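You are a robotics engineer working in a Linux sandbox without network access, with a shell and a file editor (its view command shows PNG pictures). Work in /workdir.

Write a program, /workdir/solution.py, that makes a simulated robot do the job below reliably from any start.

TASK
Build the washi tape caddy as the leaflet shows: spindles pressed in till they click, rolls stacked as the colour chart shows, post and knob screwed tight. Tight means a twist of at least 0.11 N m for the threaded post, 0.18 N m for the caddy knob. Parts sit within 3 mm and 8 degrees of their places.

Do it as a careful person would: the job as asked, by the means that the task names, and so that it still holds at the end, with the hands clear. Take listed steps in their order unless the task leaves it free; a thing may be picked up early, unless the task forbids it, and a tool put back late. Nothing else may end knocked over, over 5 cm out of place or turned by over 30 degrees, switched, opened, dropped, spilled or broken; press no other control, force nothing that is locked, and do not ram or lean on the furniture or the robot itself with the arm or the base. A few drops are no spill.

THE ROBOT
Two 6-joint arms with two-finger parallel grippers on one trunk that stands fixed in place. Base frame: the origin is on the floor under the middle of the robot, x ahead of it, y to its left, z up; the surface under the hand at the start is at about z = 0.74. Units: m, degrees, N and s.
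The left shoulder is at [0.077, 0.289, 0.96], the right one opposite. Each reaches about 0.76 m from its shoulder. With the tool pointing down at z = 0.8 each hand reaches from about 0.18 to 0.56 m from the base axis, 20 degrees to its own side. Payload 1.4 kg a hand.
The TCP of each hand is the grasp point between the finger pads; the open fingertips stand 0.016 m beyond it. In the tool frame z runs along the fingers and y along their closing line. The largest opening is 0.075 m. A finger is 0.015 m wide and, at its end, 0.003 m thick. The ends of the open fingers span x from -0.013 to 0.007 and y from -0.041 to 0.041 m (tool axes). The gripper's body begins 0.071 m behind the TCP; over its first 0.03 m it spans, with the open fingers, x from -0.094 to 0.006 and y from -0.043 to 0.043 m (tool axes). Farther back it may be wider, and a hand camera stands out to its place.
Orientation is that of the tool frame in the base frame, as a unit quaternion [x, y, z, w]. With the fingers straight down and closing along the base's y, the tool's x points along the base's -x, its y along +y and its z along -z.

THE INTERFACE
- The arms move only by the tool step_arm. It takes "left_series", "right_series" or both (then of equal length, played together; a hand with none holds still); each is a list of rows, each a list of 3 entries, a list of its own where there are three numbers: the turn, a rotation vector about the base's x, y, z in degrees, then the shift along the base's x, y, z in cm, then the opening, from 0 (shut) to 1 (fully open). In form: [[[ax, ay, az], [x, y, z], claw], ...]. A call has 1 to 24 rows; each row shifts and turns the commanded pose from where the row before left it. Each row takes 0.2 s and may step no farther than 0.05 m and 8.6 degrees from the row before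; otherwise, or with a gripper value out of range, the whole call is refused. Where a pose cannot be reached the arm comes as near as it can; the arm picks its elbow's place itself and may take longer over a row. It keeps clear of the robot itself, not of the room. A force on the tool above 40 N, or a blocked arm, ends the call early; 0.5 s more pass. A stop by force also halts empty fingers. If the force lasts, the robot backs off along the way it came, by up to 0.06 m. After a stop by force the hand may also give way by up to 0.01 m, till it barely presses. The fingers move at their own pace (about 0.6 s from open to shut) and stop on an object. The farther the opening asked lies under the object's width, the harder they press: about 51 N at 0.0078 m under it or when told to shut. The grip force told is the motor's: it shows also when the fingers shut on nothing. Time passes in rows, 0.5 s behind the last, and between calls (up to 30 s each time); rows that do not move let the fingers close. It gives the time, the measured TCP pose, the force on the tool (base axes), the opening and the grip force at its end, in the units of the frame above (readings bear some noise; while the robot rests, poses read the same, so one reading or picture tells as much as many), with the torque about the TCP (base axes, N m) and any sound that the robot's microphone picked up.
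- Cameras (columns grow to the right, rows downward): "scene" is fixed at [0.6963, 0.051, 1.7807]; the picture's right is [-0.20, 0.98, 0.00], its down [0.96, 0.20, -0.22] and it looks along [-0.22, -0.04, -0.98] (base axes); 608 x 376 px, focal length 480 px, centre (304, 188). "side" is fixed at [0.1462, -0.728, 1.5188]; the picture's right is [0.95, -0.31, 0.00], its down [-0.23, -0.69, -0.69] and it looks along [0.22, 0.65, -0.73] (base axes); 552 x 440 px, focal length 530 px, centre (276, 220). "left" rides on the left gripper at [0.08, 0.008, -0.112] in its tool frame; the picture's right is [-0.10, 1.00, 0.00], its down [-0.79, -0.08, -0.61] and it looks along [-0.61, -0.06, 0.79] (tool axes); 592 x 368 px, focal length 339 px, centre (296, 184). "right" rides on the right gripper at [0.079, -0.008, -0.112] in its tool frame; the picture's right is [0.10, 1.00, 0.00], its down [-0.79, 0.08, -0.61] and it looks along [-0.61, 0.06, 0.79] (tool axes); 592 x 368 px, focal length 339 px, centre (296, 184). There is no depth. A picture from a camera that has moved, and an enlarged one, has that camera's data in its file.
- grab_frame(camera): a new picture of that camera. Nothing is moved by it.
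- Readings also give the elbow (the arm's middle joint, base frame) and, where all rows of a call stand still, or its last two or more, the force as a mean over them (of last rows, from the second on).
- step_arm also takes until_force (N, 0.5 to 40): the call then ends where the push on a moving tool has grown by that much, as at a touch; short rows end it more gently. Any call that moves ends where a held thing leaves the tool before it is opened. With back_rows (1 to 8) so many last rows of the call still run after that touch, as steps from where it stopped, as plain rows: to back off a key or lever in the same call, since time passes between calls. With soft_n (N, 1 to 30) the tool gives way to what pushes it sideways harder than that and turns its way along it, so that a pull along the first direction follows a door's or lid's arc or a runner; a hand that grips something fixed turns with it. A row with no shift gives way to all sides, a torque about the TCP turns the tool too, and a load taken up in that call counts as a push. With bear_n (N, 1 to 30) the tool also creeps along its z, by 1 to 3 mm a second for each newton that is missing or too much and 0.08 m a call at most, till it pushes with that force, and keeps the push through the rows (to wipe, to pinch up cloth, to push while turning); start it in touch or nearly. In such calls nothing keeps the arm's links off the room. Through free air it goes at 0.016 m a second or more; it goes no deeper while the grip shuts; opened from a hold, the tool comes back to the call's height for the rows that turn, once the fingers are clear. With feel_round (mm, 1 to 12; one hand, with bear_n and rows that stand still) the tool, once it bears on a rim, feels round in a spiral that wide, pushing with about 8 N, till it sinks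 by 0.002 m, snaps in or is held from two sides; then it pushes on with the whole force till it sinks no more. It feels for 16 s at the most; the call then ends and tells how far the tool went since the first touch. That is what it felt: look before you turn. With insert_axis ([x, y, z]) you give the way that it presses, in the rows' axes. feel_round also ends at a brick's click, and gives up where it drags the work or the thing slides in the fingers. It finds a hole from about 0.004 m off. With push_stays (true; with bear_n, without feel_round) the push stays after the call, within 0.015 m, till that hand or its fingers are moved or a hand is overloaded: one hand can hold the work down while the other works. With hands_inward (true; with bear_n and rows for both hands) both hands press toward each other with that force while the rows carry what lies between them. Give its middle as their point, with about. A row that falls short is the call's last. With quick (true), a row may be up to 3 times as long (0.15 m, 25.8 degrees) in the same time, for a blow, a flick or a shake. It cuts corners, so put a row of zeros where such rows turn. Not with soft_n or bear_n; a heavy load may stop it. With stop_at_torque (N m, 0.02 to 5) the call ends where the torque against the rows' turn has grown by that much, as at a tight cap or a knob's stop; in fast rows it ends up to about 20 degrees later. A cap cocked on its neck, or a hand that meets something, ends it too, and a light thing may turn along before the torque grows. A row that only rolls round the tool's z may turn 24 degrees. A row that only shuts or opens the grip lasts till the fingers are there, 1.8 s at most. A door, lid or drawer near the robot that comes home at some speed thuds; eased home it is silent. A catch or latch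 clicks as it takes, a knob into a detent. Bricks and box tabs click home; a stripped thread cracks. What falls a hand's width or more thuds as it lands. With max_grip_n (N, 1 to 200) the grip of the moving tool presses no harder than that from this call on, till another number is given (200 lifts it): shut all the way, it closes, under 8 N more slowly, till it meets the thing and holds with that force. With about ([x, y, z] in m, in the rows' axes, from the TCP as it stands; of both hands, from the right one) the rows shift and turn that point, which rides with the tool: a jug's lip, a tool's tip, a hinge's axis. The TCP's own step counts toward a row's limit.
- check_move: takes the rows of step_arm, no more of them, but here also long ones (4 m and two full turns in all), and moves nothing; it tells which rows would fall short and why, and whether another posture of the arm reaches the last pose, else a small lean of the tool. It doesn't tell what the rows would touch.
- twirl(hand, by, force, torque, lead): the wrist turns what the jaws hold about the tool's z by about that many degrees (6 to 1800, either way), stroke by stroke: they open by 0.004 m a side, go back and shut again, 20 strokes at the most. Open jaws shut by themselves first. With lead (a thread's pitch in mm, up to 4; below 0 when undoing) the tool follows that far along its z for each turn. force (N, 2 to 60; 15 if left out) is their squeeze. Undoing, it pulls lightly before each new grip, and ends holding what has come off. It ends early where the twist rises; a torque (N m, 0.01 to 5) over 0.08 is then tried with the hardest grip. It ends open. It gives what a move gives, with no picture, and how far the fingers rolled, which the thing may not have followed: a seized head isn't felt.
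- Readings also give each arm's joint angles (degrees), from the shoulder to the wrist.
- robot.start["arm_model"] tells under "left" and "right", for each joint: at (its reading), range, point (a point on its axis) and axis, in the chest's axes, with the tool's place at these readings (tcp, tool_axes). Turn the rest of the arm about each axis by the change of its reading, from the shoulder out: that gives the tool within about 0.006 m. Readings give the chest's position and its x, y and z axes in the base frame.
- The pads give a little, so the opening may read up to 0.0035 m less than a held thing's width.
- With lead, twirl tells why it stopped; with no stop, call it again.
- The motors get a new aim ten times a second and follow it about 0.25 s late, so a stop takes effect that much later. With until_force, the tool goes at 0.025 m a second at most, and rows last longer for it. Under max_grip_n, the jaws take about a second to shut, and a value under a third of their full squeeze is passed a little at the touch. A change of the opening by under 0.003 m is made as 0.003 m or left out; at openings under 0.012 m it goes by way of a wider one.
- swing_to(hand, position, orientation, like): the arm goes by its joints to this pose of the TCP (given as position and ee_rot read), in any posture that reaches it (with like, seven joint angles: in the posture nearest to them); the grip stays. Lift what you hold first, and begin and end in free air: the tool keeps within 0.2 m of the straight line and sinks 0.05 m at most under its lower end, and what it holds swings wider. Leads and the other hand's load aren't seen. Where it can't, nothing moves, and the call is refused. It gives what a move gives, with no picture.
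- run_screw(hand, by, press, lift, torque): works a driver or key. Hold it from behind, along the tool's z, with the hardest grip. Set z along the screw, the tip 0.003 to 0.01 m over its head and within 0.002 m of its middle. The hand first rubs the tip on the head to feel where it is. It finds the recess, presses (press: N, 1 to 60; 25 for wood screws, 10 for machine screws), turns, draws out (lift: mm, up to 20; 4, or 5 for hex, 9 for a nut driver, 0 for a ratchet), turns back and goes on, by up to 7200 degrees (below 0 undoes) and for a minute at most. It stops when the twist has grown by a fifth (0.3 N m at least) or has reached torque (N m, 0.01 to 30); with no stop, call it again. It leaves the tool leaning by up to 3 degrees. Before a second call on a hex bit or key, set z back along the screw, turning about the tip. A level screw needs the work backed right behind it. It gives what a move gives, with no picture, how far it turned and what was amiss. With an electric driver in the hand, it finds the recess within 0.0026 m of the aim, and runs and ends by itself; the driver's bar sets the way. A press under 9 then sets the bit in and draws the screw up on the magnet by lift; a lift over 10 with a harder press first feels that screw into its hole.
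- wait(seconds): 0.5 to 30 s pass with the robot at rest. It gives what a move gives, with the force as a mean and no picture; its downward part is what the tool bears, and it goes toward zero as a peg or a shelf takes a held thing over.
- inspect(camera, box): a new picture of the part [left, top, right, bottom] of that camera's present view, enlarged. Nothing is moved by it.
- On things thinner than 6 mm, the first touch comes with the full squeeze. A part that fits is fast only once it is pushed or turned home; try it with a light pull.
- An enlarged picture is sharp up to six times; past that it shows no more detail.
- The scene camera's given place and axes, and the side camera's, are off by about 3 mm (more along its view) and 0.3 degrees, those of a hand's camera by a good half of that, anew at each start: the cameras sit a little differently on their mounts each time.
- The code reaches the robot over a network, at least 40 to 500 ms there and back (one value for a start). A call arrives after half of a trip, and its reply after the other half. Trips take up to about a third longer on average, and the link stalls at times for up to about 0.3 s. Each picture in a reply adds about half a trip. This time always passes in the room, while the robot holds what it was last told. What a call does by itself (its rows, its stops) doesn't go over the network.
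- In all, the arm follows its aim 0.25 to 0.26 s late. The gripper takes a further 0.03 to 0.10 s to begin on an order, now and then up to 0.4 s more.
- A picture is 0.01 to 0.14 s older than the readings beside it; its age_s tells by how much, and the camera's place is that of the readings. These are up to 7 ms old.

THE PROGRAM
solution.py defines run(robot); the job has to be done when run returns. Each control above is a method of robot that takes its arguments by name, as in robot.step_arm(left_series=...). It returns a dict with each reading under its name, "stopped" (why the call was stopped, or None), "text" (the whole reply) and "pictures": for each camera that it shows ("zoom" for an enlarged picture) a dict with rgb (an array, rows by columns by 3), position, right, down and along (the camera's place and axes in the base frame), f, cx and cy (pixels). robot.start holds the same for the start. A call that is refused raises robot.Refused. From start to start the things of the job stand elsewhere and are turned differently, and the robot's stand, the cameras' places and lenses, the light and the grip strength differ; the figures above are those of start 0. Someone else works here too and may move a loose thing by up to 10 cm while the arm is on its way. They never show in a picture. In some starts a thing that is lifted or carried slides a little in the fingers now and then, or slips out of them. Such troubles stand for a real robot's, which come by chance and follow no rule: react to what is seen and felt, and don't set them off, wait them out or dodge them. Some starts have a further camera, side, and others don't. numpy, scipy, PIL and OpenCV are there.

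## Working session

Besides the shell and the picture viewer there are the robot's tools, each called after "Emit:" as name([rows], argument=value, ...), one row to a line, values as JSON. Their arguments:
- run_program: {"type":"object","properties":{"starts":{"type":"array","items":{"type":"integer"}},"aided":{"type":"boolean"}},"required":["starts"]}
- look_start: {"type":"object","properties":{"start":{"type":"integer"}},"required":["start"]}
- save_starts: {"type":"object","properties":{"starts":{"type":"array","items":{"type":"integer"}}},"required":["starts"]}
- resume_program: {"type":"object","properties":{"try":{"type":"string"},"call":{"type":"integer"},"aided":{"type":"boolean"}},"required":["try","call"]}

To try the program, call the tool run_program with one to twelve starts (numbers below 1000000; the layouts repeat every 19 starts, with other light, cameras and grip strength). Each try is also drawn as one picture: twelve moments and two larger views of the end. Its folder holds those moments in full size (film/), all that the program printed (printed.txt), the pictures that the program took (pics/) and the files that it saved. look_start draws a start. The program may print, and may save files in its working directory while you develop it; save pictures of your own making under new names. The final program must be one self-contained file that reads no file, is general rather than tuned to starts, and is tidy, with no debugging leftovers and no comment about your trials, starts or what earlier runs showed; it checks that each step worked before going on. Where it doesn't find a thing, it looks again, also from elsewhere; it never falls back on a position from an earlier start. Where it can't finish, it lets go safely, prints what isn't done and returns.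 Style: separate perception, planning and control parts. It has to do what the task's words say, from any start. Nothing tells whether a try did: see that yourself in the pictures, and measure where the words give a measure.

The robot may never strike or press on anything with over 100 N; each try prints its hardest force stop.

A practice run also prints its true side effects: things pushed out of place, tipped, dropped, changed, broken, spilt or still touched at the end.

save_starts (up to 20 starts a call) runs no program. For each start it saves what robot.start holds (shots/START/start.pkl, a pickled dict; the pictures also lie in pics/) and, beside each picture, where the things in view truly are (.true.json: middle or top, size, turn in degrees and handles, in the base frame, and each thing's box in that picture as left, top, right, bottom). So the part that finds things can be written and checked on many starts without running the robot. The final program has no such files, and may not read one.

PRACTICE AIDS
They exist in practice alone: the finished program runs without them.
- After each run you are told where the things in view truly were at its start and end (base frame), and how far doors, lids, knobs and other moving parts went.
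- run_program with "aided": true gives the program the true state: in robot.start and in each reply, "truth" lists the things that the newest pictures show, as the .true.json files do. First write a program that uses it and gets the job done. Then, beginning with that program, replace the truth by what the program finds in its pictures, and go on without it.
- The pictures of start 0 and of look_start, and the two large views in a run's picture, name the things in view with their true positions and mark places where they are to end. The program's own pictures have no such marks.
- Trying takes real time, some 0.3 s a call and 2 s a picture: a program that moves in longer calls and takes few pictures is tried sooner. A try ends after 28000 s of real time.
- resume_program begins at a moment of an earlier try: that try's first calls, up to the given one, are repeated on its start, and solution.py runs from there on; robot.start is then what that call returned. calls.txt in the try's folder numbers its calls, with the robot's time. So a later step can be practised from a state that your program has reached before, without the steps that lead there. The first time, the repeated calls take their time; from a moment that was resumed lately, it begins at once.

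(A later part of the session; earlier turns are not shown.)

```bash
cd /workdir && cat src/40_survey* src/45_cal*
```

```text
class Scene:
    """What is known to stand on the table."""

    def __init__(self):
        self.parts = []

    def all(self, shape):
        return [part for part in self.parts if part.shape is shape]

    def the(self, shape):
        return self.all(shape)[0]

    def near(self, place, radius, but=()):
        return [part for part in self.parts
                if part not in but and length(part.middle - place) < radius + part.shape.extent]

    def floors(self):
        return [part for part in self.parts if part.shape in (MAT, RACK, BASE)]

    def ground(self, points):
        """The height of the surface that a thing would rest on at these points."""
        flat = np.array(points, float).reshape(-1, 3)
        heights = np.full(len(flat), TABLE_HEIGHT)
        for floor in self.floors():
            flat[:, 2] = floor.pose[2, 3] - 2.5 * MM
            heights = np.where(floor.gap(flat) < 0, np.maximum(heights, floor.pose[2, 3]), heights)
        return heights.reshape(np.shape(points)[:-1])

    def settled(self, part):
        """The part as it comes to rest at its place: flat, or tipped over the mat's edge."""
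        skin = apply(part.pose, part.shape.skin(3 * MM)) - part.middle

        def height(rotation):
            points = skin @ rotation.T
            return float((self.ground(points + part.middle) - points[:, 2]).max())

        best, lowest = np.eye(3), height(np.eye(3))
        under = self.ground(skin[skin[:, 2] < skin[:, 2].min() + 4 * MM] + part.middle)
        if np.ptp(under) > 0 and self.all(MAT):
            for axis in np.r_[self.the(MAT).pose[:3, :2].T, -self.the(MAT).pose[:3, :2].T]:
                for tilt in np.arange(2, 29, 2) * DEG:
                    level = height(turn(axis * tilt))
                    if level < lowest - 0.2 * MM:
                        best, lowest = turn(axis * tilt), level
        centre = np.r_[part.middle[:2], lowest]
        return part.at(frame(centre, best) @ frame(-part.middle) @ part.pose)

    def crowded(self, part):
        """Whether the part would be inside a known one."""
        skin = apply(part.pose, part.shape.skin(6 * MM) * 0.75 + part.shape.middle * 0.25)
        return any(other.gap(skin).min() < -1.5 * MM for other in self.near(part.middle, part.shape.extent)
                   if other.shape not in (MAT, CHART, RACK))


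def rest_guesses(scene, part, eye):
    """Where along its line of sight a spotted part may rest, and how it would lie there."""
    if isinstance(part.shape, Slab) or part.shape is BASE:
        return [part]
    if part.shape is SPINDLE and part.axis[2] > 0.9:
        holes = [apply(rack.pose, hole) for rack in scene.all(RACK) for hole in RACK_HOLES]
        return [part.at(frame(hole)) for hole in holes if length(hole - part.pose[:3, 3]) < 8 * MM]
    if part.shape is PLATE:
        return [part]
    guesses = []
    for level in sorted({TABLE_HEIGHT, *(floor.pose[2, 3] for floor in scene.floors())}):
        sight = (part.middle - eye) / (part.middle[2] - eye[2])
        moved = part.at(shifted(part.pose, sight * (level - TopView.LEVEL)))
        for nudge in np.array([(0, 0, 0), (3, 3, 0), (-3, -3, 0), (3, -3, 0), (-3, 3, 0)]) * MM:
            if abs(scene.ground(moved.middle + nudge) - level) < MM:
                rested = scene.settled(moved.at(shifted(moved.pose, nudge)))
                back = part.middle + sight * (rested.middle[2] - part.middle[2]) - rested.middle
                guess = rested.at(shifted(rested.pose, back))
                if all(angle_between(guess.axis, other.axis) > 5 * DEG
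                       or abs(guess.middle[2] - other.middle[2]) > 2.5 * MM for other in guesses):
                    guesses.append(guess)
    return guesses


def rest_doubt(part, shift):
    """How far off a resting part may be, if its place is known to within shift (MM)."""
    slope = angle_between(part.axis, Z)
    tipped = min(slope, abs(slope - np.pi / 2), np.pi - slope) > 1.5 * DEG
    tilt, rise = (5, 2) if tipped else (0.3, 0.3)
    spin = 0.3 if isinstance(part.shape, Turned) and not part.shape.holes and abs(part.axis[2]) > 0.7 else 5
    return spread([tilt, tilt, spin], [shift, shift, rise])


def refit(scene, part, views, doubt, reach, blockers=()):
    """The part moved onto its edges in the views, and the fit that did it."""
    others = [other for other in scene.near(part.middle, 0.12, [part]) if other.shape not in (MAT, CHART)]
    fit = fit_edges([part], views, part.middle, doubt, reach, [*others, *blockers])
    return part.at(fit.motion @ part.pose), fit


def tint(scene, part, points, views, blockers=()):
    """The colour at some points of a part, in logarithms, against the mat's in the same light."""
    ring = part.middle + np.concatenate([(part.shape.extent * share + 12 * MM) * around(np.arange(36) * 10 * DEG)
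                                         for share in (1.0, 1.25, 1.5)])
    ring[:, 2] = scene.ground(ring)
    ring = ring[(ring[:, 2] < TopView.LEVEL + MM) & (scene.the(CHART).gap(ring) > 2 * MM)]
    for blocker in (*scene.near(part.middle, 0.2, [part, scene.the(MAT)]), *blockers):
        points, ring = (spots[~blocker.hides(spots, views[0].eye)] for spots in (points, ring))
    tints = []
    for view in views:
        own, ground = points[view.shows(points)], ring[view.shows(ring)]
        if len(own) > 2 and len(ground) > 5:
            light = np.log(view.colours(ground) + 20) - (ground[:, 2:] < TABLE_HEIGHT + MM) * TABLE_TINT
            tints.extend(np.log(view.colours(own) + 20) - np.median(light, axis=0))
    return np.median(tints, axis=0) if tints else None


TABLE_TINT = np.array([0.02, -0.06, -0.18])
TINTS = {"black": (-0.92, -0.87, -0.78), "brown": (-0.21, -0.44, -0.65), "grey": (-0.11, -0.05, 0.0),
         "white": (0.26, 0.28, 0.30), "red": (0.09, -0.68, -0.66), "orange": (0.22, -0.20, -0.77),
         "yellow": (0.24, 0.18, -0.69), "pink": (0.23, -0.05, 0.12), "purple": (-0.24, -0.52, 0.12),
         "blue": (-0.74, -0.41, 0.12), "teal": (-0.84, 0.03, 0.08), "green": (-0.58, -0.01, -0.49)}


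def name_colours(tints, names):
    """Gives each tint a different one of the names; None where none is near enough."""
    misses = np.linalg.norm(np.array(tints)[:, None] - np.array([TINTS[name] for name in names]), axis=2)
    named = [None] * len(tints)
    for row, column in zip(*linear_sum_assignment(np.minimum(misses, 0.8) ** 2)):
        if misses[row, column] < 0.55:
            named[row] = names[column]
    return named


def read_chart(scene, views, blockers=()):
    """The colours of each stack from the bottom up, or None if the chart can't be read."""
    chart = scene.the(CHART)
    ends = np.array([(x, y, 0) for x in (-4, -2, 0, 2, 4) for y in (-27.2, -26.2, 26.2, 27.2)]) * MM
    cells = [X * x + Y * y for y in CHART_COLUMNS.values() for x in CHART_ROWS]
    for pose in (chart.pose, chart.pose @ frame(rotation=turn(Z * np.pi))):
        tints = [tint(scene, chart, apply(pose, centre + ends), views, blockers) for centre in cells]
        if all(cell is not None for cell in tints):
            names = name_colours(tints, list(TINTS))
            if None not in names:
                return {stack: names[4 * k:4 * k + 4] for k, stack in enumerate(CHART_COLUMNS)}
    return None


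def leaflet_behind(mat):
    """The leaflet leans back from a line just behind the mat."""
    back = mat.pose[:3, 0] * np.sign(mat.pose[0, 0])
    rotation = turn(Z * bearing(back)) @ turn(Y * -61 * DEG)
    foot = np.r_[(mat.pose[:3, 3] + back * (MAT.size[0] / 2 + 0.03))[:2], TABLE_HEIGHT]
    return Part(LEAFLET, frame(foot + rotation[:, 0] * LEAFLET.size[0] / 2, rotation))


class Search:
    """Looks through views from one eye for the parts that the scene still lacks."""

    WORKSPACE = ((0.15, -0.58), (0.82, 0.58))
    # Shape, how many there are, the least merit, and the ways that it lies: (tilt, turns, sweep, rise, patch).
    USUAL = [(MAT, 1, 0.45, [(0, 120, 180, -MAT_HEIGHT, 1.2)]),
             (CHART, 1, 0.55, [(0, 120, 360, 0, 1.2)]),
             (BASE, 1, 0.5, [(0, 12, 120, 0, 0.3)]),
             (RACK, 1, 0.58, [(0, 45, 180, 0, 1.2)]),
             (PLATE, 1, 0.5, [(0, 20, 120, 8 * MM, 0.3)]),
             (ROLL, 12, 0.55, [(0, 1, 360, 0, 0.2)]),
             (SPINDLE, 3, 0.42, [(90, 45, 360, 0, 0.25), (0, 1, 360, 2 * MM, 0.05)]),
             (POST, 1, 0.58, [(0, 1, 360, 0, 0.05)]),
             (KNOB, 1, 0.4, [(0, 1, 360, 0, 0.2)])]
    FALLEN = [(PLATE, 1, 0.5, [(0, 20, 120, 0, 0.3), (0, 20, 120, -MAT_HEIGHT, 0.3)]),
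              (ROLL, 12, 0.5, [(90, 18, 180, 0, 0.2)]),
              (POST, 1, 0.5, [(90, 45, 360, 0, 0.25)]),
              (KNOB, 1, 0.42, [(90, 24, 360, 0, 0.2), (180, 1, 360, 0, 0.2)])]

    def __init__(self, scene, views, blockers=(), region=WORKSPACE, phantoms=()):
        """phantoms are parts that once seemed to be there, and weren't at a closer look."""
        self.scene, self.views, self.region, self.phantoms = scene, views, region, phantoms
        self.blockers = [ROBOT_BENCH, *blockers]
        self.nearness = float(np.clip(views[0].eye[2] - TABLE_HEIGHT, 0.45, 1.0))
        self.tops = {}

    @classmethod
    def within_sight(cls, scene, view, gripper):
        """A search of as much of the table as a hand's camera shows well."""
        grid = np.array([(x, y, TopView.LEVEL) for x, y in itertools.product(
            *(np.arange(low, high, 0.02) for low, high in zip(*cls.WORKSPACE)))])
        shown = grid[view.shows(grid) & (np.linalg.norm(grid - view.eye, axis=1) < 0.52), :2]
        return cls(scene, [view], [gripper], (shown.min(0), shown.max(0) + 0.02) if len(shown) else cls.WORKSPACE)

    @staticmethod
    def lacks(scene, wanted):
        return any(len(scene.all(shape)) < count for shape, count, *_ in wanted)

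    @classmethod
    def restore(cls, scene, parts):
        """Takes back known parts that a search has neither found nor ruled out: they may be hidden."""
        for part in parts:
            most = 1 if part.colour else next(count for shape, count, *_ in cls.USUAL if shape is part.shape)
            if sum(other.name == part.name for other in scene.parts) < most and not scene.crowded(part):
                scene.parts.append(part)

    def top(self, shape):
        coarse = isinstance(shape, Slab)
        if coarse not in self.tops:
            self.tops[coarse] = TopView(self.views, self.region, *((3 * MM, 0.42) if coarse else (1.5 * MM, 0.11)))
            self.tops[coarse].erase([part for part in self.scene.parts if not (coarse and part.shape is MAT)])
        self.tops[coarse].blank(self.blockers + [leaflet_behind(mat) for mat in self.scene.all(MAT)])
        return self.tops[coarse]

    def run(self, wanted):
        for shape, count, least, ways in wanted:
            lacking = count - len(self.scene.all(shape))
            if lacking > 0 and (shape is MAT or self.scene.all(MAT)):
                found = [pair for way in ways for pair in self.spot(shape, way, lacking)]
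                self.take(shape, [part for merit, part in sorted(found, key=lambda pair: -pair[0]) if merit > least], lacking)

    def take(self, shape, candidates, lacking):
        taken = []
        for part in candidates:
            ruled_out = any(other.shape is shape and length(other.middle - part.middle) < 10 * MM for other in self.phantoms)
            if len(taken) < lacking and not ruled_out and not self.scene.crowded(part):
                taken.append(part)
                self.scene.parts.append(part)
        if shape is ROLL and taken:
            self.name_rolls(taken)
        for top in self.tops.values():
            top.erase([part for part in taken if part.shape is not MAT])

    def name_rolls(self, rolls):
        tints = {roll: tint(self.scene, roll, roll.face, self.views, self.blockers) for roll in rolls}
        tints = {roll: value for roll, value in tints.items() if value is not None}
        free = [name for name in TINTS if all(roll.colour != name for roll in self.scene.all(ROLL))]
        for roll, name in zip(tints, name_colours(list(tints.values()), free) if tints else ()):
            roll.colour = name
        self.scene.parts = [part for part in self.scene.parts if part.shape is not ROLL or part.colour]

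    def spot(self, shape, way, lacking):
        """The places where a shape is seen to lie in one way, as (merit, part)."""
        top, tried, found = self.top(shape), [], []
        likeness = top.paleness(self.scene.the(MAT)) if shape in (SPINDLE, KNOB) else None
        parts = [Part(shape, pose) for pose in resting_poses(shape, *way[:4])]
        for score, part in top.matches(parts, way[4] * self.nearness, likeness):
            if len(tried) == 3 + lacking + 2 * (shape is SPINDLE) * lacking:
                break
            if all(length(part.middle - other.middle) > 15 * MM or part.axis @ other.axis < 0.7 for other in tried):
                guesses = [guess for guess in rest_guesses(self.scene, part, top.eye) if not self.scene.crowded(guess)]
                fits = [refit(self.scene, guess, self.views, rest_doubt(guess, 3), 2 * top.cell, self.blockers)
                        for guess in guesses]
                if fits:
                    tried.append(part)
                    part, fit = max(fits, key=lambda pair: pair[1].support)
                    found.append(((fit.support + score) / 2, part))
        return found


def locate_camera(parts, view, blockers, wide):
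    """Where a camera truly is, from known parts in its picture: (pose, fit).

    With wide, the view's own pose may be off by ten degrees.
    """
    pivot = view.eye + view.pose[:3, 2] * 0.14
    starts = rough_motions(parts, view, blockers, pivot) if wide else [None]
    fits = [fit_edges(parts, [view], pivot, spread(4, 12), 8 * MM, blockers, start) for start in starts]
    fit = max(fits, key=lambda fit: fit.support)
    return inverse(fit.motion) @ view.pose, fit


def rough_motions(parts, view, blockers, pivot):
    """The likeliest few turns of the parts about the eye that lay their edges on the picture's."""
    spots = np.stack(np.meshgrid(*(np.arange(1, side, 2.0) for side in view.size)), -1)
    field = np.pad(edge_field(view.tones(spots, 2.2), 0.05), 1)
    rows = visible_edges(parts, view.eye)
    rows = thinned(rows[view.shows(rows[:, :3], -40)], 500)
    if len(rows) < 20:
        return [None]
    _, normals = picture_normals(view, rows)
    weights = ((normals[:, 1] - 1j * normals[:, 0]) ** 2).astype(np.complex64)
    for blocker in blockers:
        far = view.eye + 0.4 * np.dstack([(spots - view.centre) / view.focal, np.ones(spots.shape[:2])]) @ view.pose[:3, :3].T
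        field[1:-1, 1:-1][blocker.hides(far.reshape(-1, 3), view.eye).reshape(spots.shape[:2])] = 0
    pans = np.arange(-11, 11.1, 0.8) * DEG
    turns = Rotation.from_rotvec([(a, b, 0) for a in pans for b in pans]).as_matrix().astype(np.float32)
    found = []
    for roll, depth in itertools.product(np.arange(-9, 10, 2) * DEG, (-0.015, 0, 0.015)):
        local = (view.local(rows[:, :3]) @ turn(Z * roll).T + Z * depth).astype(np.float32)
        moved = turns @ local.T
        pixels = (view.focal * moved[:, :2] / moved[:, 2:] + view.centre[:, None]) / 2 + 1
        column, row = (np.clip(pixels[:, k], 0, field.shape[1 - k] - 1).astype(int) for k in (0, 1))
        scores = (field[row, column] @ weights).real
        best = turns[scores.argmax()].astype(float)
        found.append((scores.max(), view.pose @ frame(best @ Z * depth, best @ turn(Z * roll)) @ inverse(view.pose)))
    found.sort(key=lambda pair: -pair[0])
    return [difference(motion @ frame(pivot), frame(pivot)) for _, motion in found[:3]]


class Calibration:
    """How one arm truly stands when its motors give a reading, learnt from its camera.

    The unknowns are an offset of each joint, the place of the arm on its stand and that of
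    the camera on the hand.
    """

    PRIOR = np.r_[[4 * DEG] * 6, [0.8 * DEG] * 3, [8 * MM] * 3, [0.2 * DEG] * 3, [0.2 * MM] * 2, 0.4 * MM]

    def __init__(self, linkage, camera):
        self.linkage, self.told_camera, self.mount = linkage, camera, camera
        self.sightings, self.mountings, self.covariance = [], [], np.diag(self.PRIOR ** 2)
        self.adopt(np.zeros(18))

    def adopt(self, values):
        self.values, self.offsets = values, values[:6]
        self.stand = twist(values[6:12], self.linkage.origin)
        self.camera = twist(values[12:], np.zeros(3)) @ self.mount

    def true(self, read):
        return self.stand @ self.linkage.tool(self.linkage.joints(read) + self.offsets)

    def joints(self, true):
        """The joint readings at which the tool is truly at these poses."""
        return self.linkage.joints(inverse(self.stand) @ true) - self.offsets

    def slack(self, joints):
        return np.minimum(self.linkage.slack(joints), self.linkage.slack(joints + self.offsets))

    def doubt(self, read):
        """How uncertain the camera's turn is at a reading, in radians."""
        values, slopes = self.values, []
        now = self.true(read) @ self.camera
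        for step in np.eye(18) * 1e-4:
            self.adopt(values + step)
            slopes.append(difference(self.true(read) @ self.camera, now)[:3] / 1e-4)
        self.adopt(values)
        return float(np.sqrt(np.trace(np.transpose(slopes) @ self.covariance @ slopes)))

    def see_fingers(self, picture, opening):
        """Takes in where the empty fingers show, which tells how the camera sits on the hand."""
        fit = fit_edges([Part(Fingers(opening), np.eye(4))], [View(picture, self.told_camera)],
                        self.told_camera[:3, 3], spread(0.2, 2), 3.5 * MM)
        if fit.support > 0.7:
            self.mountings.append(difference(fit.motion, np.eye(4)))
            self.mount = inverse(twist(np.median(self.mountings, axis=0), np.zeros(3))) @ self.told_camera
            self.adopt(self.values)

    def learn(self, read, camera, fit):
        """Takes in where the camera truly was at a reading."""
        covariance = fit.covariance + spread(0.12, 0.5)
        pivot = inverse(camera) @ frame(apply(inverse(fit.motion), fit.pivot))
        self.sightings.append((read, pivot, camera @ pivot, np.linalg.cholesky(np.linalg.inv(covariance)).T))
        result = least_squares(self.misses, self.values / self.PRIOR, loss="soft_l1", f_scale=2.0)
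        self.adopt(result.x * self.PRIOR)
        self.covariance = np.linalg.inv(result.jac.T @ result.jac) * np.outer(self.PRIOR, self.PRIOR)

    def misses(self, scaled):
        self.adopt(scaled * self.PRIOR)
        cameras = self.true(np.array([read for read, *_ in self.sightings])) @ self.camera
        return np.concatenate([scaled] + [weight @ difference(seen, camera @ pivot) for camera, (_, pivot, seen, weight)
                                          in zip(cameras, self.sightings)])
```

```bash
cd /workdir && cat src/50_plan*
```

```text
# ======================================================================================
# PLANNING
# ======================================================================================

class Step:
    """One step of the leaflet: a part and its seat on the base.

    On its way down the part has to find a peg or a hole at each of the entries. They, and the
    height clear at which it is free of everything, are in MM above the seat. It finds them from
    as far aside as its play, and then sinks past them by more than its bite. It counts as home
    where it is seen within the tolerance of its seat.
    """

    HOVER = 20 * MM
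    PLAY = {POST: 1.2 * MM, SPINDLE: 1.2 * MM, ROLL: 4.5 * MM, PLATE: 1.6 * MM, KNOB: 1.2 * MM}
    TOLERANCE = {POST: 1.5 * MM, SPINDLE: 1.0 * MM, ROLL: 2.5 * MM, PLATE: 2.0 * MM, KNOB: 2.0 * MM}

    def __init__(self, name, shape, seat, entries, clear=None, colour=None):
        self.name, self.shape, self.seat, self.colour = name, shape, frame(seat), colour
        self.entries, self.clear = np.array(entries) * MM, (clear or entries[0]) * MM
        self.lift, self.play, self.tolerance = self.clear + self.HOVER, self.PLAY[shape], self.TOLERANCE[shape]
        self.bite = -0.5 * MM if shape is KNOB else 1.5 * MM
        self.part, self.fastened, self.failures = None, False, []


def leaflet_steps(chart):
    sockets = {stack: heading(angle) * SOCKET_RADIUS for stack, angle in SOCKETS.items()}
    steps = [Step("post", POST, np.zeros(3), [9.5])]
    steps += [Step(f"{stack} spindle", SPINDLE, socket, [10]) for stack, socket in sockets.items()]
    steps += [Step(f"{colour} roll", ROLL, socket + Z * level * ROLL_HEIGHT, [66 - 15 * level], 74 - 15 * level, colour)
              for stack, socket in sockets.items() for level, colour in enumerate(chart[stack])]
    return steps + [Step("plate", PLATE, Z * POST_HEIGHT, [16, 8]),
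                    Step("knob", KNOB, Z * (POST_HEIGHT + PLATE.thickness), [8])]


def room(balls, obstacles):
    """The least gap between the things about and each set of balls (x, y, z, radius).

    The surfaces that parts rest on count as a little farther: fingertips have to go near them.
    """
    flat = balls.reshape(-1, 4)
    gaps = np.minimum(flat[:, 2] - flat[:, 3] - TABLE_HEIGHT + 2 * MM, 0.03)
    for part in obstacles:
        near = np.flatnonzero(((flat[:, :3] - part.middle) ** 2).sum(1) < (part.shape.extent + 0.03 + flat[:, 3]) ** 2)
        if len(near):
            allowance = 2 * MM * (part.shape in (MAT, CHART, BASE)) - 6 * MM * (part.shape in (BENCH, LEAFLET))
            gaps[near] = np.minimum(gaps[near], part.gap(flat[near, :3]) - flat[near, 3] + allowance)
    return gaps.reshape(balls.shape[:-1]).min(-1)


def placed(poses, balls):
    """Balls in the tool's frame, at each of the tool's poses."""
    points = balls[:, :3] @ np.swapaxes(poses[..., :3, :3], -1, -2) + poses[..., None, :3, 3]
    return np.concatenate([points, np.broadcast_to(balls[:, 3:], points.shape[:-1] + (1,))], -1)


def bench_room(poses, balls):
    """The least gap between the robot's bench and some balls, at each of the tool's poses."""
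    balls = placed(poses, balls)
    return (ROBOT_BENCH.gap(balls[..., :3]) - balls[..., 3]).min(-1)


def raised(poses, height):
    return shifted(poses, Z * height)


def spins(angles):
    """Turns about z, as poses."""
    return np.array([frame(rotation=turn(Z * angle)) for angle in angles])


class Grasps:
    """The ways to hold a shape, as poses of the tool in the shape's frame.

    Each may be turned about the shape's axis by any of the turns, which changes nothing
    for the shape.
    """

    def __init__(self, shape, width, squeeze, points, pad, leans, floor=-100, turns=36, slides=(0,), push=0):
        """points: (x, z, cost) on the shape, which meet the fingers at the tool's z = pad; all in MM.

        The fingertips stay above the height floor of the shape. It may be let go short of its
        seat by any of the slides, and at its seat the hand must be able to press with push (N).
        """
        self.width, self.squeeze, self.push, self.screws = width * MM, squeeze, push, shape in (POST, KNOB)
        self.turns, self.slides = spins(np.arange(turns) * 2 * np.pi / turns), np.array(slides) * MM
        tips = np.array([(-7, 0, 16), (5.5, 0, 16)]) * MM
        holds, costs = [], []
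        for (x, z, cost), lean in itertools.product(points, leans):
            hold = frame(np.array([x, 0, z]) * MM, tool_turn(0, lean * DEG)) @ frame(np.array([1, 0, -pad]) * MM)
            hold = raised(hold, max(floor * MM - apply(hold, tips)[:, 2].min(), 0))
            if (shape.gap(apply(hold, Gripper.BULK[:, :3])) - Gripper.BULK[:, 3]).min() > 0:
                holds.append(frame(rotation=turn(Z * np.pi * (x < 0))) @ hold)
                costs.append(cost + abs(lean) / 100 + 0.6 * (push > 0 and abs(lean) > 50))
        self.holds, self.costs = np.array(holds), np.array(costs)


ALL_ROUND = [*range(-135, -44, 10), *range(0, 76, 5), *range(85, 136, 10)]
GRASPS = {
    ROLL: Grasps(ROLL, 40, 15, [(0, 9, 0), (0, 12.5, 0.6)], 9, range(-30, 56, 5), floor=2, slides=(0, 14, 28)),
    SPINDLE: Grasps(SPINDLE, 23, 45, [(0, 44, 0), (0, 54, 0.3), (0, 33, 0.1), (0, 22, 0.6)], 9, ALL_ROUND, push=22),
    POST: Grasps(POST, 20, 45, [(0, 48, 0), (0, 34, 0.4)], 10, ALL_ROUND, push=10),
    KNOB: Grasps(KNOB, 32, 30, [(0, 22, 0)], 7, ALL_ROUND, push=10),
    PLATE: Grasps(PLATE, 32, 30, [(32, 4, 0), (-32, 4, 0), (43, 4, 0.4), (-43, 4, 0.4)], 10, range(-30, 56, 5),
                  floor=-2.5, turns=3),
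}


class Stances:
    """The poses from which one arm can hold a part where it is, and what each costs."""

    LEAST_SLACK, LEAST_ROOM, EASY = 2.5 * DEG, 3 * MM, 2.5

    def __init__(self, calibration, part, obstacles, lift, margin, holds=None, turns=None, push=0):
        """The hand comes down by lift, its fingers open by margin on each side of the part.

        It has to clear the robot's bench both truly and by its readings, which the robot itself goes by.
        """
        grasps = GRASPS[part.shape]
        holds, turns = grasps.holds if holds is None else holds, grasps.turns if turns is None else turns
        self.poses = part.pose @ turns[None] @ holds[:, None]
        self.costs, self.surcharges = np.full(self.poses.shape[:2], np.inf), np.zeros(len(holds))
        usable = np.flatnonzero((abs(self.poses[..., 2, 1]) < 0.45) & (self.poses[..., 2, 2] < -0.2))
        poses = self.poses.reshape(-1, 4, 4)[usable]
        lifted = shifted(poses, Z * (lift - turns[usable % len(turns), 2:3, 3]))
        postures = [calibration.joints(poses), calibration.joints(lifted)]
        if push:
            postures.append(postures[0] + calibration.linkage.wind_up(postures[0], push))
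        slack = np.min([calibration.slack(joints) for joints in postures], axis=0)
        reached = slack > self.LEAST_SLACK
        usable, poses, slack = usable[reached], poses[reached], slack[reached]
        if len(usable):
            obstacles = [other for other in obstacles if length(other.middle - part.middle) < 0.27 + other.shape.extent]
            balls = Gripper.balls(grasps.width + 2 * margin)
            gaps = room(placed(poses, balls), obstacles)
            if ROBOT_BENCH.gap(part.middle) < 0.25:
                for tool in (lifted[reached], *(calibration.linkage.tool(joints[reached]) for joints in postures[:2])):
                    gaps = np.minimum(gaps, bench_room(tool, balls) - 6 * MM)
            cramped = np.minimum(1.5 * np.exp(-(gaps - self.LEAST_ROOM) / (2.5 * MM)), 100)
            self.costs.flat[usable] = cramped + 3 * np.exp(-slack / (6 * DEG)) + (poses[:, 2, 1] / 0.3) ** 2
            self.costs += turns[:, 2, 3] / (10 * MM)

    @property
    def best(self):
        """For each hold, the cost of its best turn."""
        return self.costs.min(1) + self.surcharges

    def pose(self, hold):
        return self.poses[hold, self.costs[hold].argmin()]


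class Transfer:
    """How one hand takes a part on: the tool's pose at the part, and what it all costs.

    stop is a pose on the mat where the part has to be laid down first, or None.
    """

    def __init__(self, hand, pick, cost, stop=None):
        self.hand, self.pick, self.cost, self.stop = hand, pick, cost, stop


class Planner:
    """Chooses hands, grasps and ways among the things of a scene."""

    PICK_LIFT, PICK_MARGIN, PLACE_MARGIN = 45 * MM, 6 * MM, 3 * MM
    FAIR_COST, RELAY_COST, WORST_COST = 5.0, 1.5, 40.0
    SIDE_LIMIT = 0.63

    def __init__(self, scene, calibrations):
        self.scene, self.calibrations = scene, calibrations
        self.fixtures, self.lookouts, self.idlers, self.watchers = [ROBOT_BENCH], {}, {}, {}

    @property
    def base(self):
        return self.scene.the(BASE).pose

    def take_stock(self):
        """Notes what stays on the table for good."""
        self.fixtures = [ROBOT_BENCH, leaflet_behind(self.scene.the(MAT))]
        self.fixtures += [Part(POST_PIN, post.pose) for post in self.scene.all(POST)]
        self.fixtures += [Part(PLATE_RISER, plate.pose) for plate in self.scene.all(PLATE)]
        self.choose_lookouts()

    def choose_lookouts(self):
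        """Notes where each arm waits and watches while the other works."""
        for hand, other in zip(HANDS, HANDS[::-1]):
            linkage = self.calibrations[hand].linkage
            self.lookouts[hand] = joints = self.lookout(hand, self.base[:3, 3] + Z * 0.1)
            balls = np.r_[linkage.balls(joints), placed(linkage.tool(joints), Gripper.balls(0.05)[::3])]
            self.idlers[other] = Part(Cluster(balls + [0, 0, 0, 0.04]), np.eye(4))
            self.watchers[other] = (linkage.tool(joints) @ linkage.CAMERA)[:3]

    def obstacles(self, *but):
        return [part for part in self.scene.parts if part not in but] + self.fixtures

    # ---- Grasps

    def picks(self, hand, part, pose, holds=None):
        """The stances for taking a part up from a pose, or for laying it down there."""
        return Stances(self.calibrations[hand], part.at(pose), self.obstacles(part) + [self.idlers[hand]],
                       self.PICK_LIFT, self.PICK_MARGIN, holds)

    def places(self, hand, part, step, holds=None):
        """The stances for putting a part on its seat."""
        grasps = GRASPS[part.shape]
        releases = np.concatenate([raised(grasps.turns, slide) for slide in grasps.slides
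                                   if slide == 0 or slide < step.entries[-1] - 7 * MM])
        stances = Stances(self.calibrations[hand], part.at(self.base @ step.seat), self.obstacles(part), step.lift,
                          self.PLACE_MARGIN, holds, releases, grasps.push)
        if grasps.screws:
            stances.surcharges = np.maximum(30 / ((stances.costs < Stances.EASY).sum(1) + 0.5) - 2, 0)
        return stances

    def release(self, hand, part, step, grip):
        """The part's pose for letting it go from a grip, in the other hand's sight if may be, and its cost."""
        grasps, stances = GRASPS[part.shape], self.places(hand, part, step, inverse(grip)[None])
        cost = stances.best[0]
        skin = apply(grip, part.shape.skin(12 * MM))
        for k, pose in enumerate(stances.poses[0]):
            if not grasps.screws and stances.costs[0, k] < self.WORST_COST:
                stances.costs[0, k] += 1.5 * Gripper(pose, grasps.width).hides(apply(pose, skin), self.watchers[hand]).mean()
        note("place", stances.best[0], "lean", angle_between(stances.pose(0)[:3, 2], -Z) / DEG)
        return stances.pose(0) @ grip, cost

    def hold_costs(self, hand, step):
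        """What each hold costs in itself; more if it is like one that has failed again at this step."""
        grasps = GRASPS[step.shape]
        leans = np.arccos(-grasps.holds[:, 2, 2])
        return grasps.costs + sum(2.5 * (abs(leans - np.arccos(-hold[2, 2])) < 12 * DEG) + 0.5
                                  for failed, hold in step.failures[1:] if failed == hand)

    def choose(self, parts, step):
        """The part that is easiest to bring to the step's seat, and its next move."""
        for relay in (False, True):
            part, transfer = min(((part, self.transfer(part, step, relay)) for part in parts), key=lambda pair: pair[1].cost)
            if transfer.cost < self.FAIR_COST:
                break
        return part, transfer

    def transfer(self, part, step, relay):
        """The next move of a part: to its seat, or with relay to a place from which it can get there."""
        costs = {hand: self.hold_costs(hand, step) for hand in HANDS}
        picks = {hand: self.picks(hand, part, part.pose) for hand in HANDS}
        places = {hand: self.places(hand, part, step) for hand in HANDS}

        def cheapest(first, second):
            totals = {hand: first[hand].best + second[hand].best + costs[hand] for hand in HANDS}
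            hand = min(HANDS, key=lambda hand: totals[hand].min())
            return Transfer(hand, first[hand].pose(totals[hand].argmin()), totals[hand].min())

        direct = best = cheapest(picks, places)
        least = sum(min((ends[hand].best + costs[hand]).min() for hand in HANDS) for ends in (picks, places))
        for stop in self.stops(part) if relay else ():
            between = {hand: self.picks(hand, part, stop) for hand in HANDS}
            there, onward = cheapest(picks, between), cheapest(between, places)
            cost = max(there.cost, onward.cost) + self.RELAY_COST
            if cost < best.cost and onward.cost < max(self.FAIR_COST, direct.cost / 2):
                best = Transfer(there.hand, there.pick, cost, stop)
            if best.cost < max(self.FAIR_COST, least):
                break
        return best

    def regrip(self, part, step):
        """How to take hold of a part that stands on its seat but isn't home."""
        places = {hand: self.places(hand, part, step) for hand in HANDS}
        totals = {hand: places[hand].best + self.hold_costs(hand, step) for hand in HANDS}
        hand = min(HANDS, key=lambda hand: totals[hand].min())
        pick = places[hand].pose(totals[hand].argmin())
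        hold = GRASPS[part.shape].holds[totals[hand].argmin()]
        return Transfer(hand, shifted(pick, part.pose[:3, 3] - (pick @ inverse(hold))[:3, 3]), totals[hand].min())

    def stroke(self, hand, part, hold, sweep):
        """The angles from its present pose through which a hand can turn an upright part clockwise, by up to sweep."""
        angles = np.arange(200, -161, -4) * DEG
        costs = Stances(self.calibrations[hand], part, self.obstacles(part), 12 * MM, self.PICK_MARGIN,
                        hold[None], spins(angles), GRASPS[part.shape].push).costs[0]
        near = (costs + abs(angles) / (20 * DEG)).argmin()
        blocked = np.r_[-1, np.flatnonzero(costs > min(max(Stances.EASY, costs[near] + 0.5), self.WORST_COST)), len(angles)]
        angles = angles[blocked[blocked <= near].max() + 1:blocked[blocked >= near].min()]
        spare = max(len(angles) - int(sweep / (4 * DEG)), 0) // 2
        return angles[spare:len(angles) - spare]

    def landing(self, hand, part, grip, stops):
        """The tool's pose for laying a held part down at one of the stops, and that stop; None if there is none.

        Where the grip doesn't let the part lie flat, it is let go just above the stop, or leaning on one end.
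        """
        for rise, tilt in ((0, 0), (8, 0), (0, 30), (0, 60), (0, 85), (20, 0)):
            options = []
            for stop in stops:
                foot = apply(stop, Z * part.shape.cylinders[:, 3].min())
                pose = twist(np.r_[np.cross(stop[:3, 2], Z) * tilt * DEG, Z * rise * MM], foot) @ stop
                options.append((self.picks(hand, part, pose, inverse(grip)[None]), stop))
                if options[-1][0].best[0] < Stances.EASY:
                    break
            options = [option for option in options if option[0].best[0] < self.WORST_COST]
            if options:
                stances, stop = min(options, key=lambda option: option[0].best[0])
                note("set down", part.name, stop[:3, 3], stances.best[0], rise, tilt)
                return stances.pose(0), stop
        return None

    def stops(self, part):
        """Poses in which a part may be set down on the mat, the roomiest first."""
        mat, shape = self.scene.the(MAT), part.shape
        others = [other for other in self.obstacles(part) if other.shape not in (MAT, CHART)]
        spots = np.array([(x, y, mat.pose[2, 3] + 8 * MM)
                          for x in np.arange(0.27, 0.6, 0.015) for y in np.arange(-0.3, 0.301, 0.015)])
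        gaps = np.min([other.gap(spots) for other in others], axis=0)
        rim = np.min(MAT.size[:2] / 2 - abs(apply(inverse(mat.pose), spots)[:, :2]), axis=1)
        merits = np.minimum(gaps - shape.extent, 0.03) - 0.1 * np.linalg.norm(spots[:, :2] - [0.4, 0], axis=1)
        merits[(gaps < 0.6 * shape.extent + 8 * MM) | (rim < 0.5 * shape.extent + 6 * MM)] = -np.inf
        lying = shape is SPINDLE or (shape is POST and part.axis[2] < 0.5)
        for _ in range(10):
            spot = spots[merits.argmax()]
            if np.isfinite(merits.max()):
                ways = (90, 12) if lying else (0, 4, 120) if shape is PLATE else (0,)
                for pose in resting_poses(shape, *ways):
                    pose = shifted(pose, np.r_[spot[:2], mat.pose[2, 3] - TopView.LEVEL])
                    skin = apply(pose, shape.skin(6 * MM))
                    if min(other.gap(skin).min() for other in others) > 8 * MM:
                        yield pose
            merits[np.linalg.norm(spots - spot, axis=1) < 0.05] = -np.inf

    # ---- Ways

    def way_out(self, hand, pose, height):
        """Where open fingers go to leave an upright part: upwards, and backwards if the arm is too short."""
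        calibration, back = self.calibrations[hand], np.cross(Z, pose[:3, 1])
        back *= np.sign(back @ (calibration.linkage.origin - pose[:3, 3]))
        poses = np.array([shifted(pose, height * (up * Z + share * back))
                          for up in (1, 0.6) for share in (0, 0.25, 0.5, 0.8)])
        return poses[np.minimum(calibration.slack(calibration.joints(poses)), Stances.LEAST_SLACK).argmax()]

    def route(self, hand, start, goal, balls, obstacles):
        """Joint readings from start to goal: straight where there is room, else in an arch."""
        calibration, share = self.calibrations[hand], np.linspace(0, 1, 81)[:, None]
        linkage, routes = calibration.linkage, []
        low = np.minimum(linkage.LOWEST + 3 * DEG, np.minimum(start, goal))
        high = np.maximum(linkage.HIGHEST - 3 * DEG, np.maximum(start, goal))
        arches = [(rise, way) for rise in (6, 12, 19, 28, 40)
                  for way in ((0, -1, 0, 0.5, 0, 0), (0, -1.6, 1, 0.5, 0, 0), (0, 0, -1.6, 0.8, 0, 0))]
        for rise, way in [(0, np.zeros(6)), *arches]:
            eased = share * share * (3 - 2 * share)
            joints = start + eased * (goal - start) + np.sin(np.pi * share).clip(0) ** 0.8 * rise * DEG * np.array(way)
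            joints = np.clip(joints, low, high)
            angles = joints[::2] + calibration.offsets
            poses = calibration.stand @ linkage.tool(angles)
            gaps = np.min([room(placed(poses, balls), obstacles), room(linkage.balls(angles), obstacles),
                           bench_room(linkage.tool(joints[::2]), balls) + 12 * MM,
                           self.SIDE_LIMIT - abs(poses[:, 1, 3]), linkage.camera_gap(joints[::2]) + 22 * MM], axis=0)
            gone = np.r_[0, np.cumsum(np.linalg.norm(np.diff(poses[:, :3, 3], axis=0), axis=1))]
            needed = np.minimum(np.minimum(gaps[0] + 0.25 * gone, gaps[-1] + 0.25 * (gone[-1] - gone)), 27 * MM) - 2 * MM
            routes.append(((gaps - needed).min(), joints))
            if routes[-1][0] >= 0:
                break
        return max(routes, key=lambda route: route[0])[1]

    # ---- Places to look from

    def parking(self, hand):
        """Joint readings at which the arm is out of the scene camera's way."""
        linkage = self.calibrations[hand].linkage
        yaw = 95 * DEG * np.sign(linkage.origin[1])
        return linkage.joints(frame(np.r_[(linkage.origin + 0.17 * heading(yaw))[:2], 1.0], tool_turn(yaw, 0)))

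    def lookout(self, hand, target):
        """Joint readings at which the hand's camera watches a place from the arm's own side."""
        calibration = self.calibrations[hand]
        side, poses = np.sign(calibration.linkage.origin[1]), []
        for x, z in itertools.product(np.arange(0.2, 0.52, 0.03), (1.0, 1.04)):
            eye = np.array([x, side * np.clip(side * target[1] + 0.48, 0.44, 0.55), z])
            sight = target - eye
            lean = angle_between(sight, -Z) - 30 * DEG
            rotation = tool_turn(bearing(sight), lean)
            poses.append(frame(eye - rotation @ calibration.camera[:3, 3], rotation))
        poses = np.array(poses)
        joints = calibration.joints(poses)
        merits = np.minimum(calibration.slack(joints), 12 * DEG) + 0.2 * poses[:, 0, 3]
        return joints[merits.argmax()]

    def overviews(self, hand):
        """Joint readings at which the hand's camera looks down on the table, where it is then, and where it looks."""
        calibration = self.calibrations[hand]
        side = np.sign(calibration.linkage.origin[1])
        grid = itertools.product(np.arange(0.25, self.base[0, 3] + 0.04, 0.05), np.arange(-0.14, 0.43, 0.08), (0.92, 0.96),
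                                 np.arange(-150, 151, 30) * DEG, np.arange(-30, 51, 20) * DEG)
        poses = np.array([frame((x, side * y, z), tool_turn(yaw, lean)) for x, y, z, yaw, lean in grid])
        joints = calibration.linkage.joints(poses)
        eyes, sights = poses[:, :3] @ np.r_[calibration.camera[:3, 3], 1], poses[:, :3, :3] @ [-0.4, 0, 0.92]
        hits = eyes + sights * (self.base[2, 3] - eyes[:, 2:]) / np.minimum(sights[:, 2:], -0.01)
        usable = (calibration.linkage.slack(joints) > 10 * DEG) & (sights[:, 2] < -0.3) & (eyes[:, 0] < self.base[0, 3] + 0.1)
        return joints[usable], eyes[usable], hits[usable]

    def calibration_stances(self, hand, count):
        """Joint readings, as unlike as may be, at which the hand's camera sees the parts from above."""
        joints, _, hits = self.overviews(hand)
        joints = joints[(abs(hits[:, 0] - self.base[0, 3] + 0.05) < 0.15) & (abs(hits[:, 1] - self.base[1, 3]) < 0.3)]
        scaled = joints / [1, 0.7, 0.7, 0.7, 0.8, 1.4]
        chosen = [np.linalg.norm(scaled - scaled.mean(0), axis=1).argmin()]
        while len(chosen) < count:
            chosen.append(np.linalg.norm(scaled[:, None] - scaled[chosen], axis=2).min(1).argmax())
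        return joints[chosen]

    def search_stance(self, hand, target):
        """Joint readings at which the hand's camera looks at a place on the table as steeply as may be."""
        joints, eyes, hits = self.overviews(hand)
        misses = np.linalg.norm((hits - target)[:, :2], axis=1) + 0.3 * np.linalg.norm((eyes - target)[:, :2], axis=1)
        return joints[(misses + 0.02 * abs(joints[:, 5])).argmin()]
```

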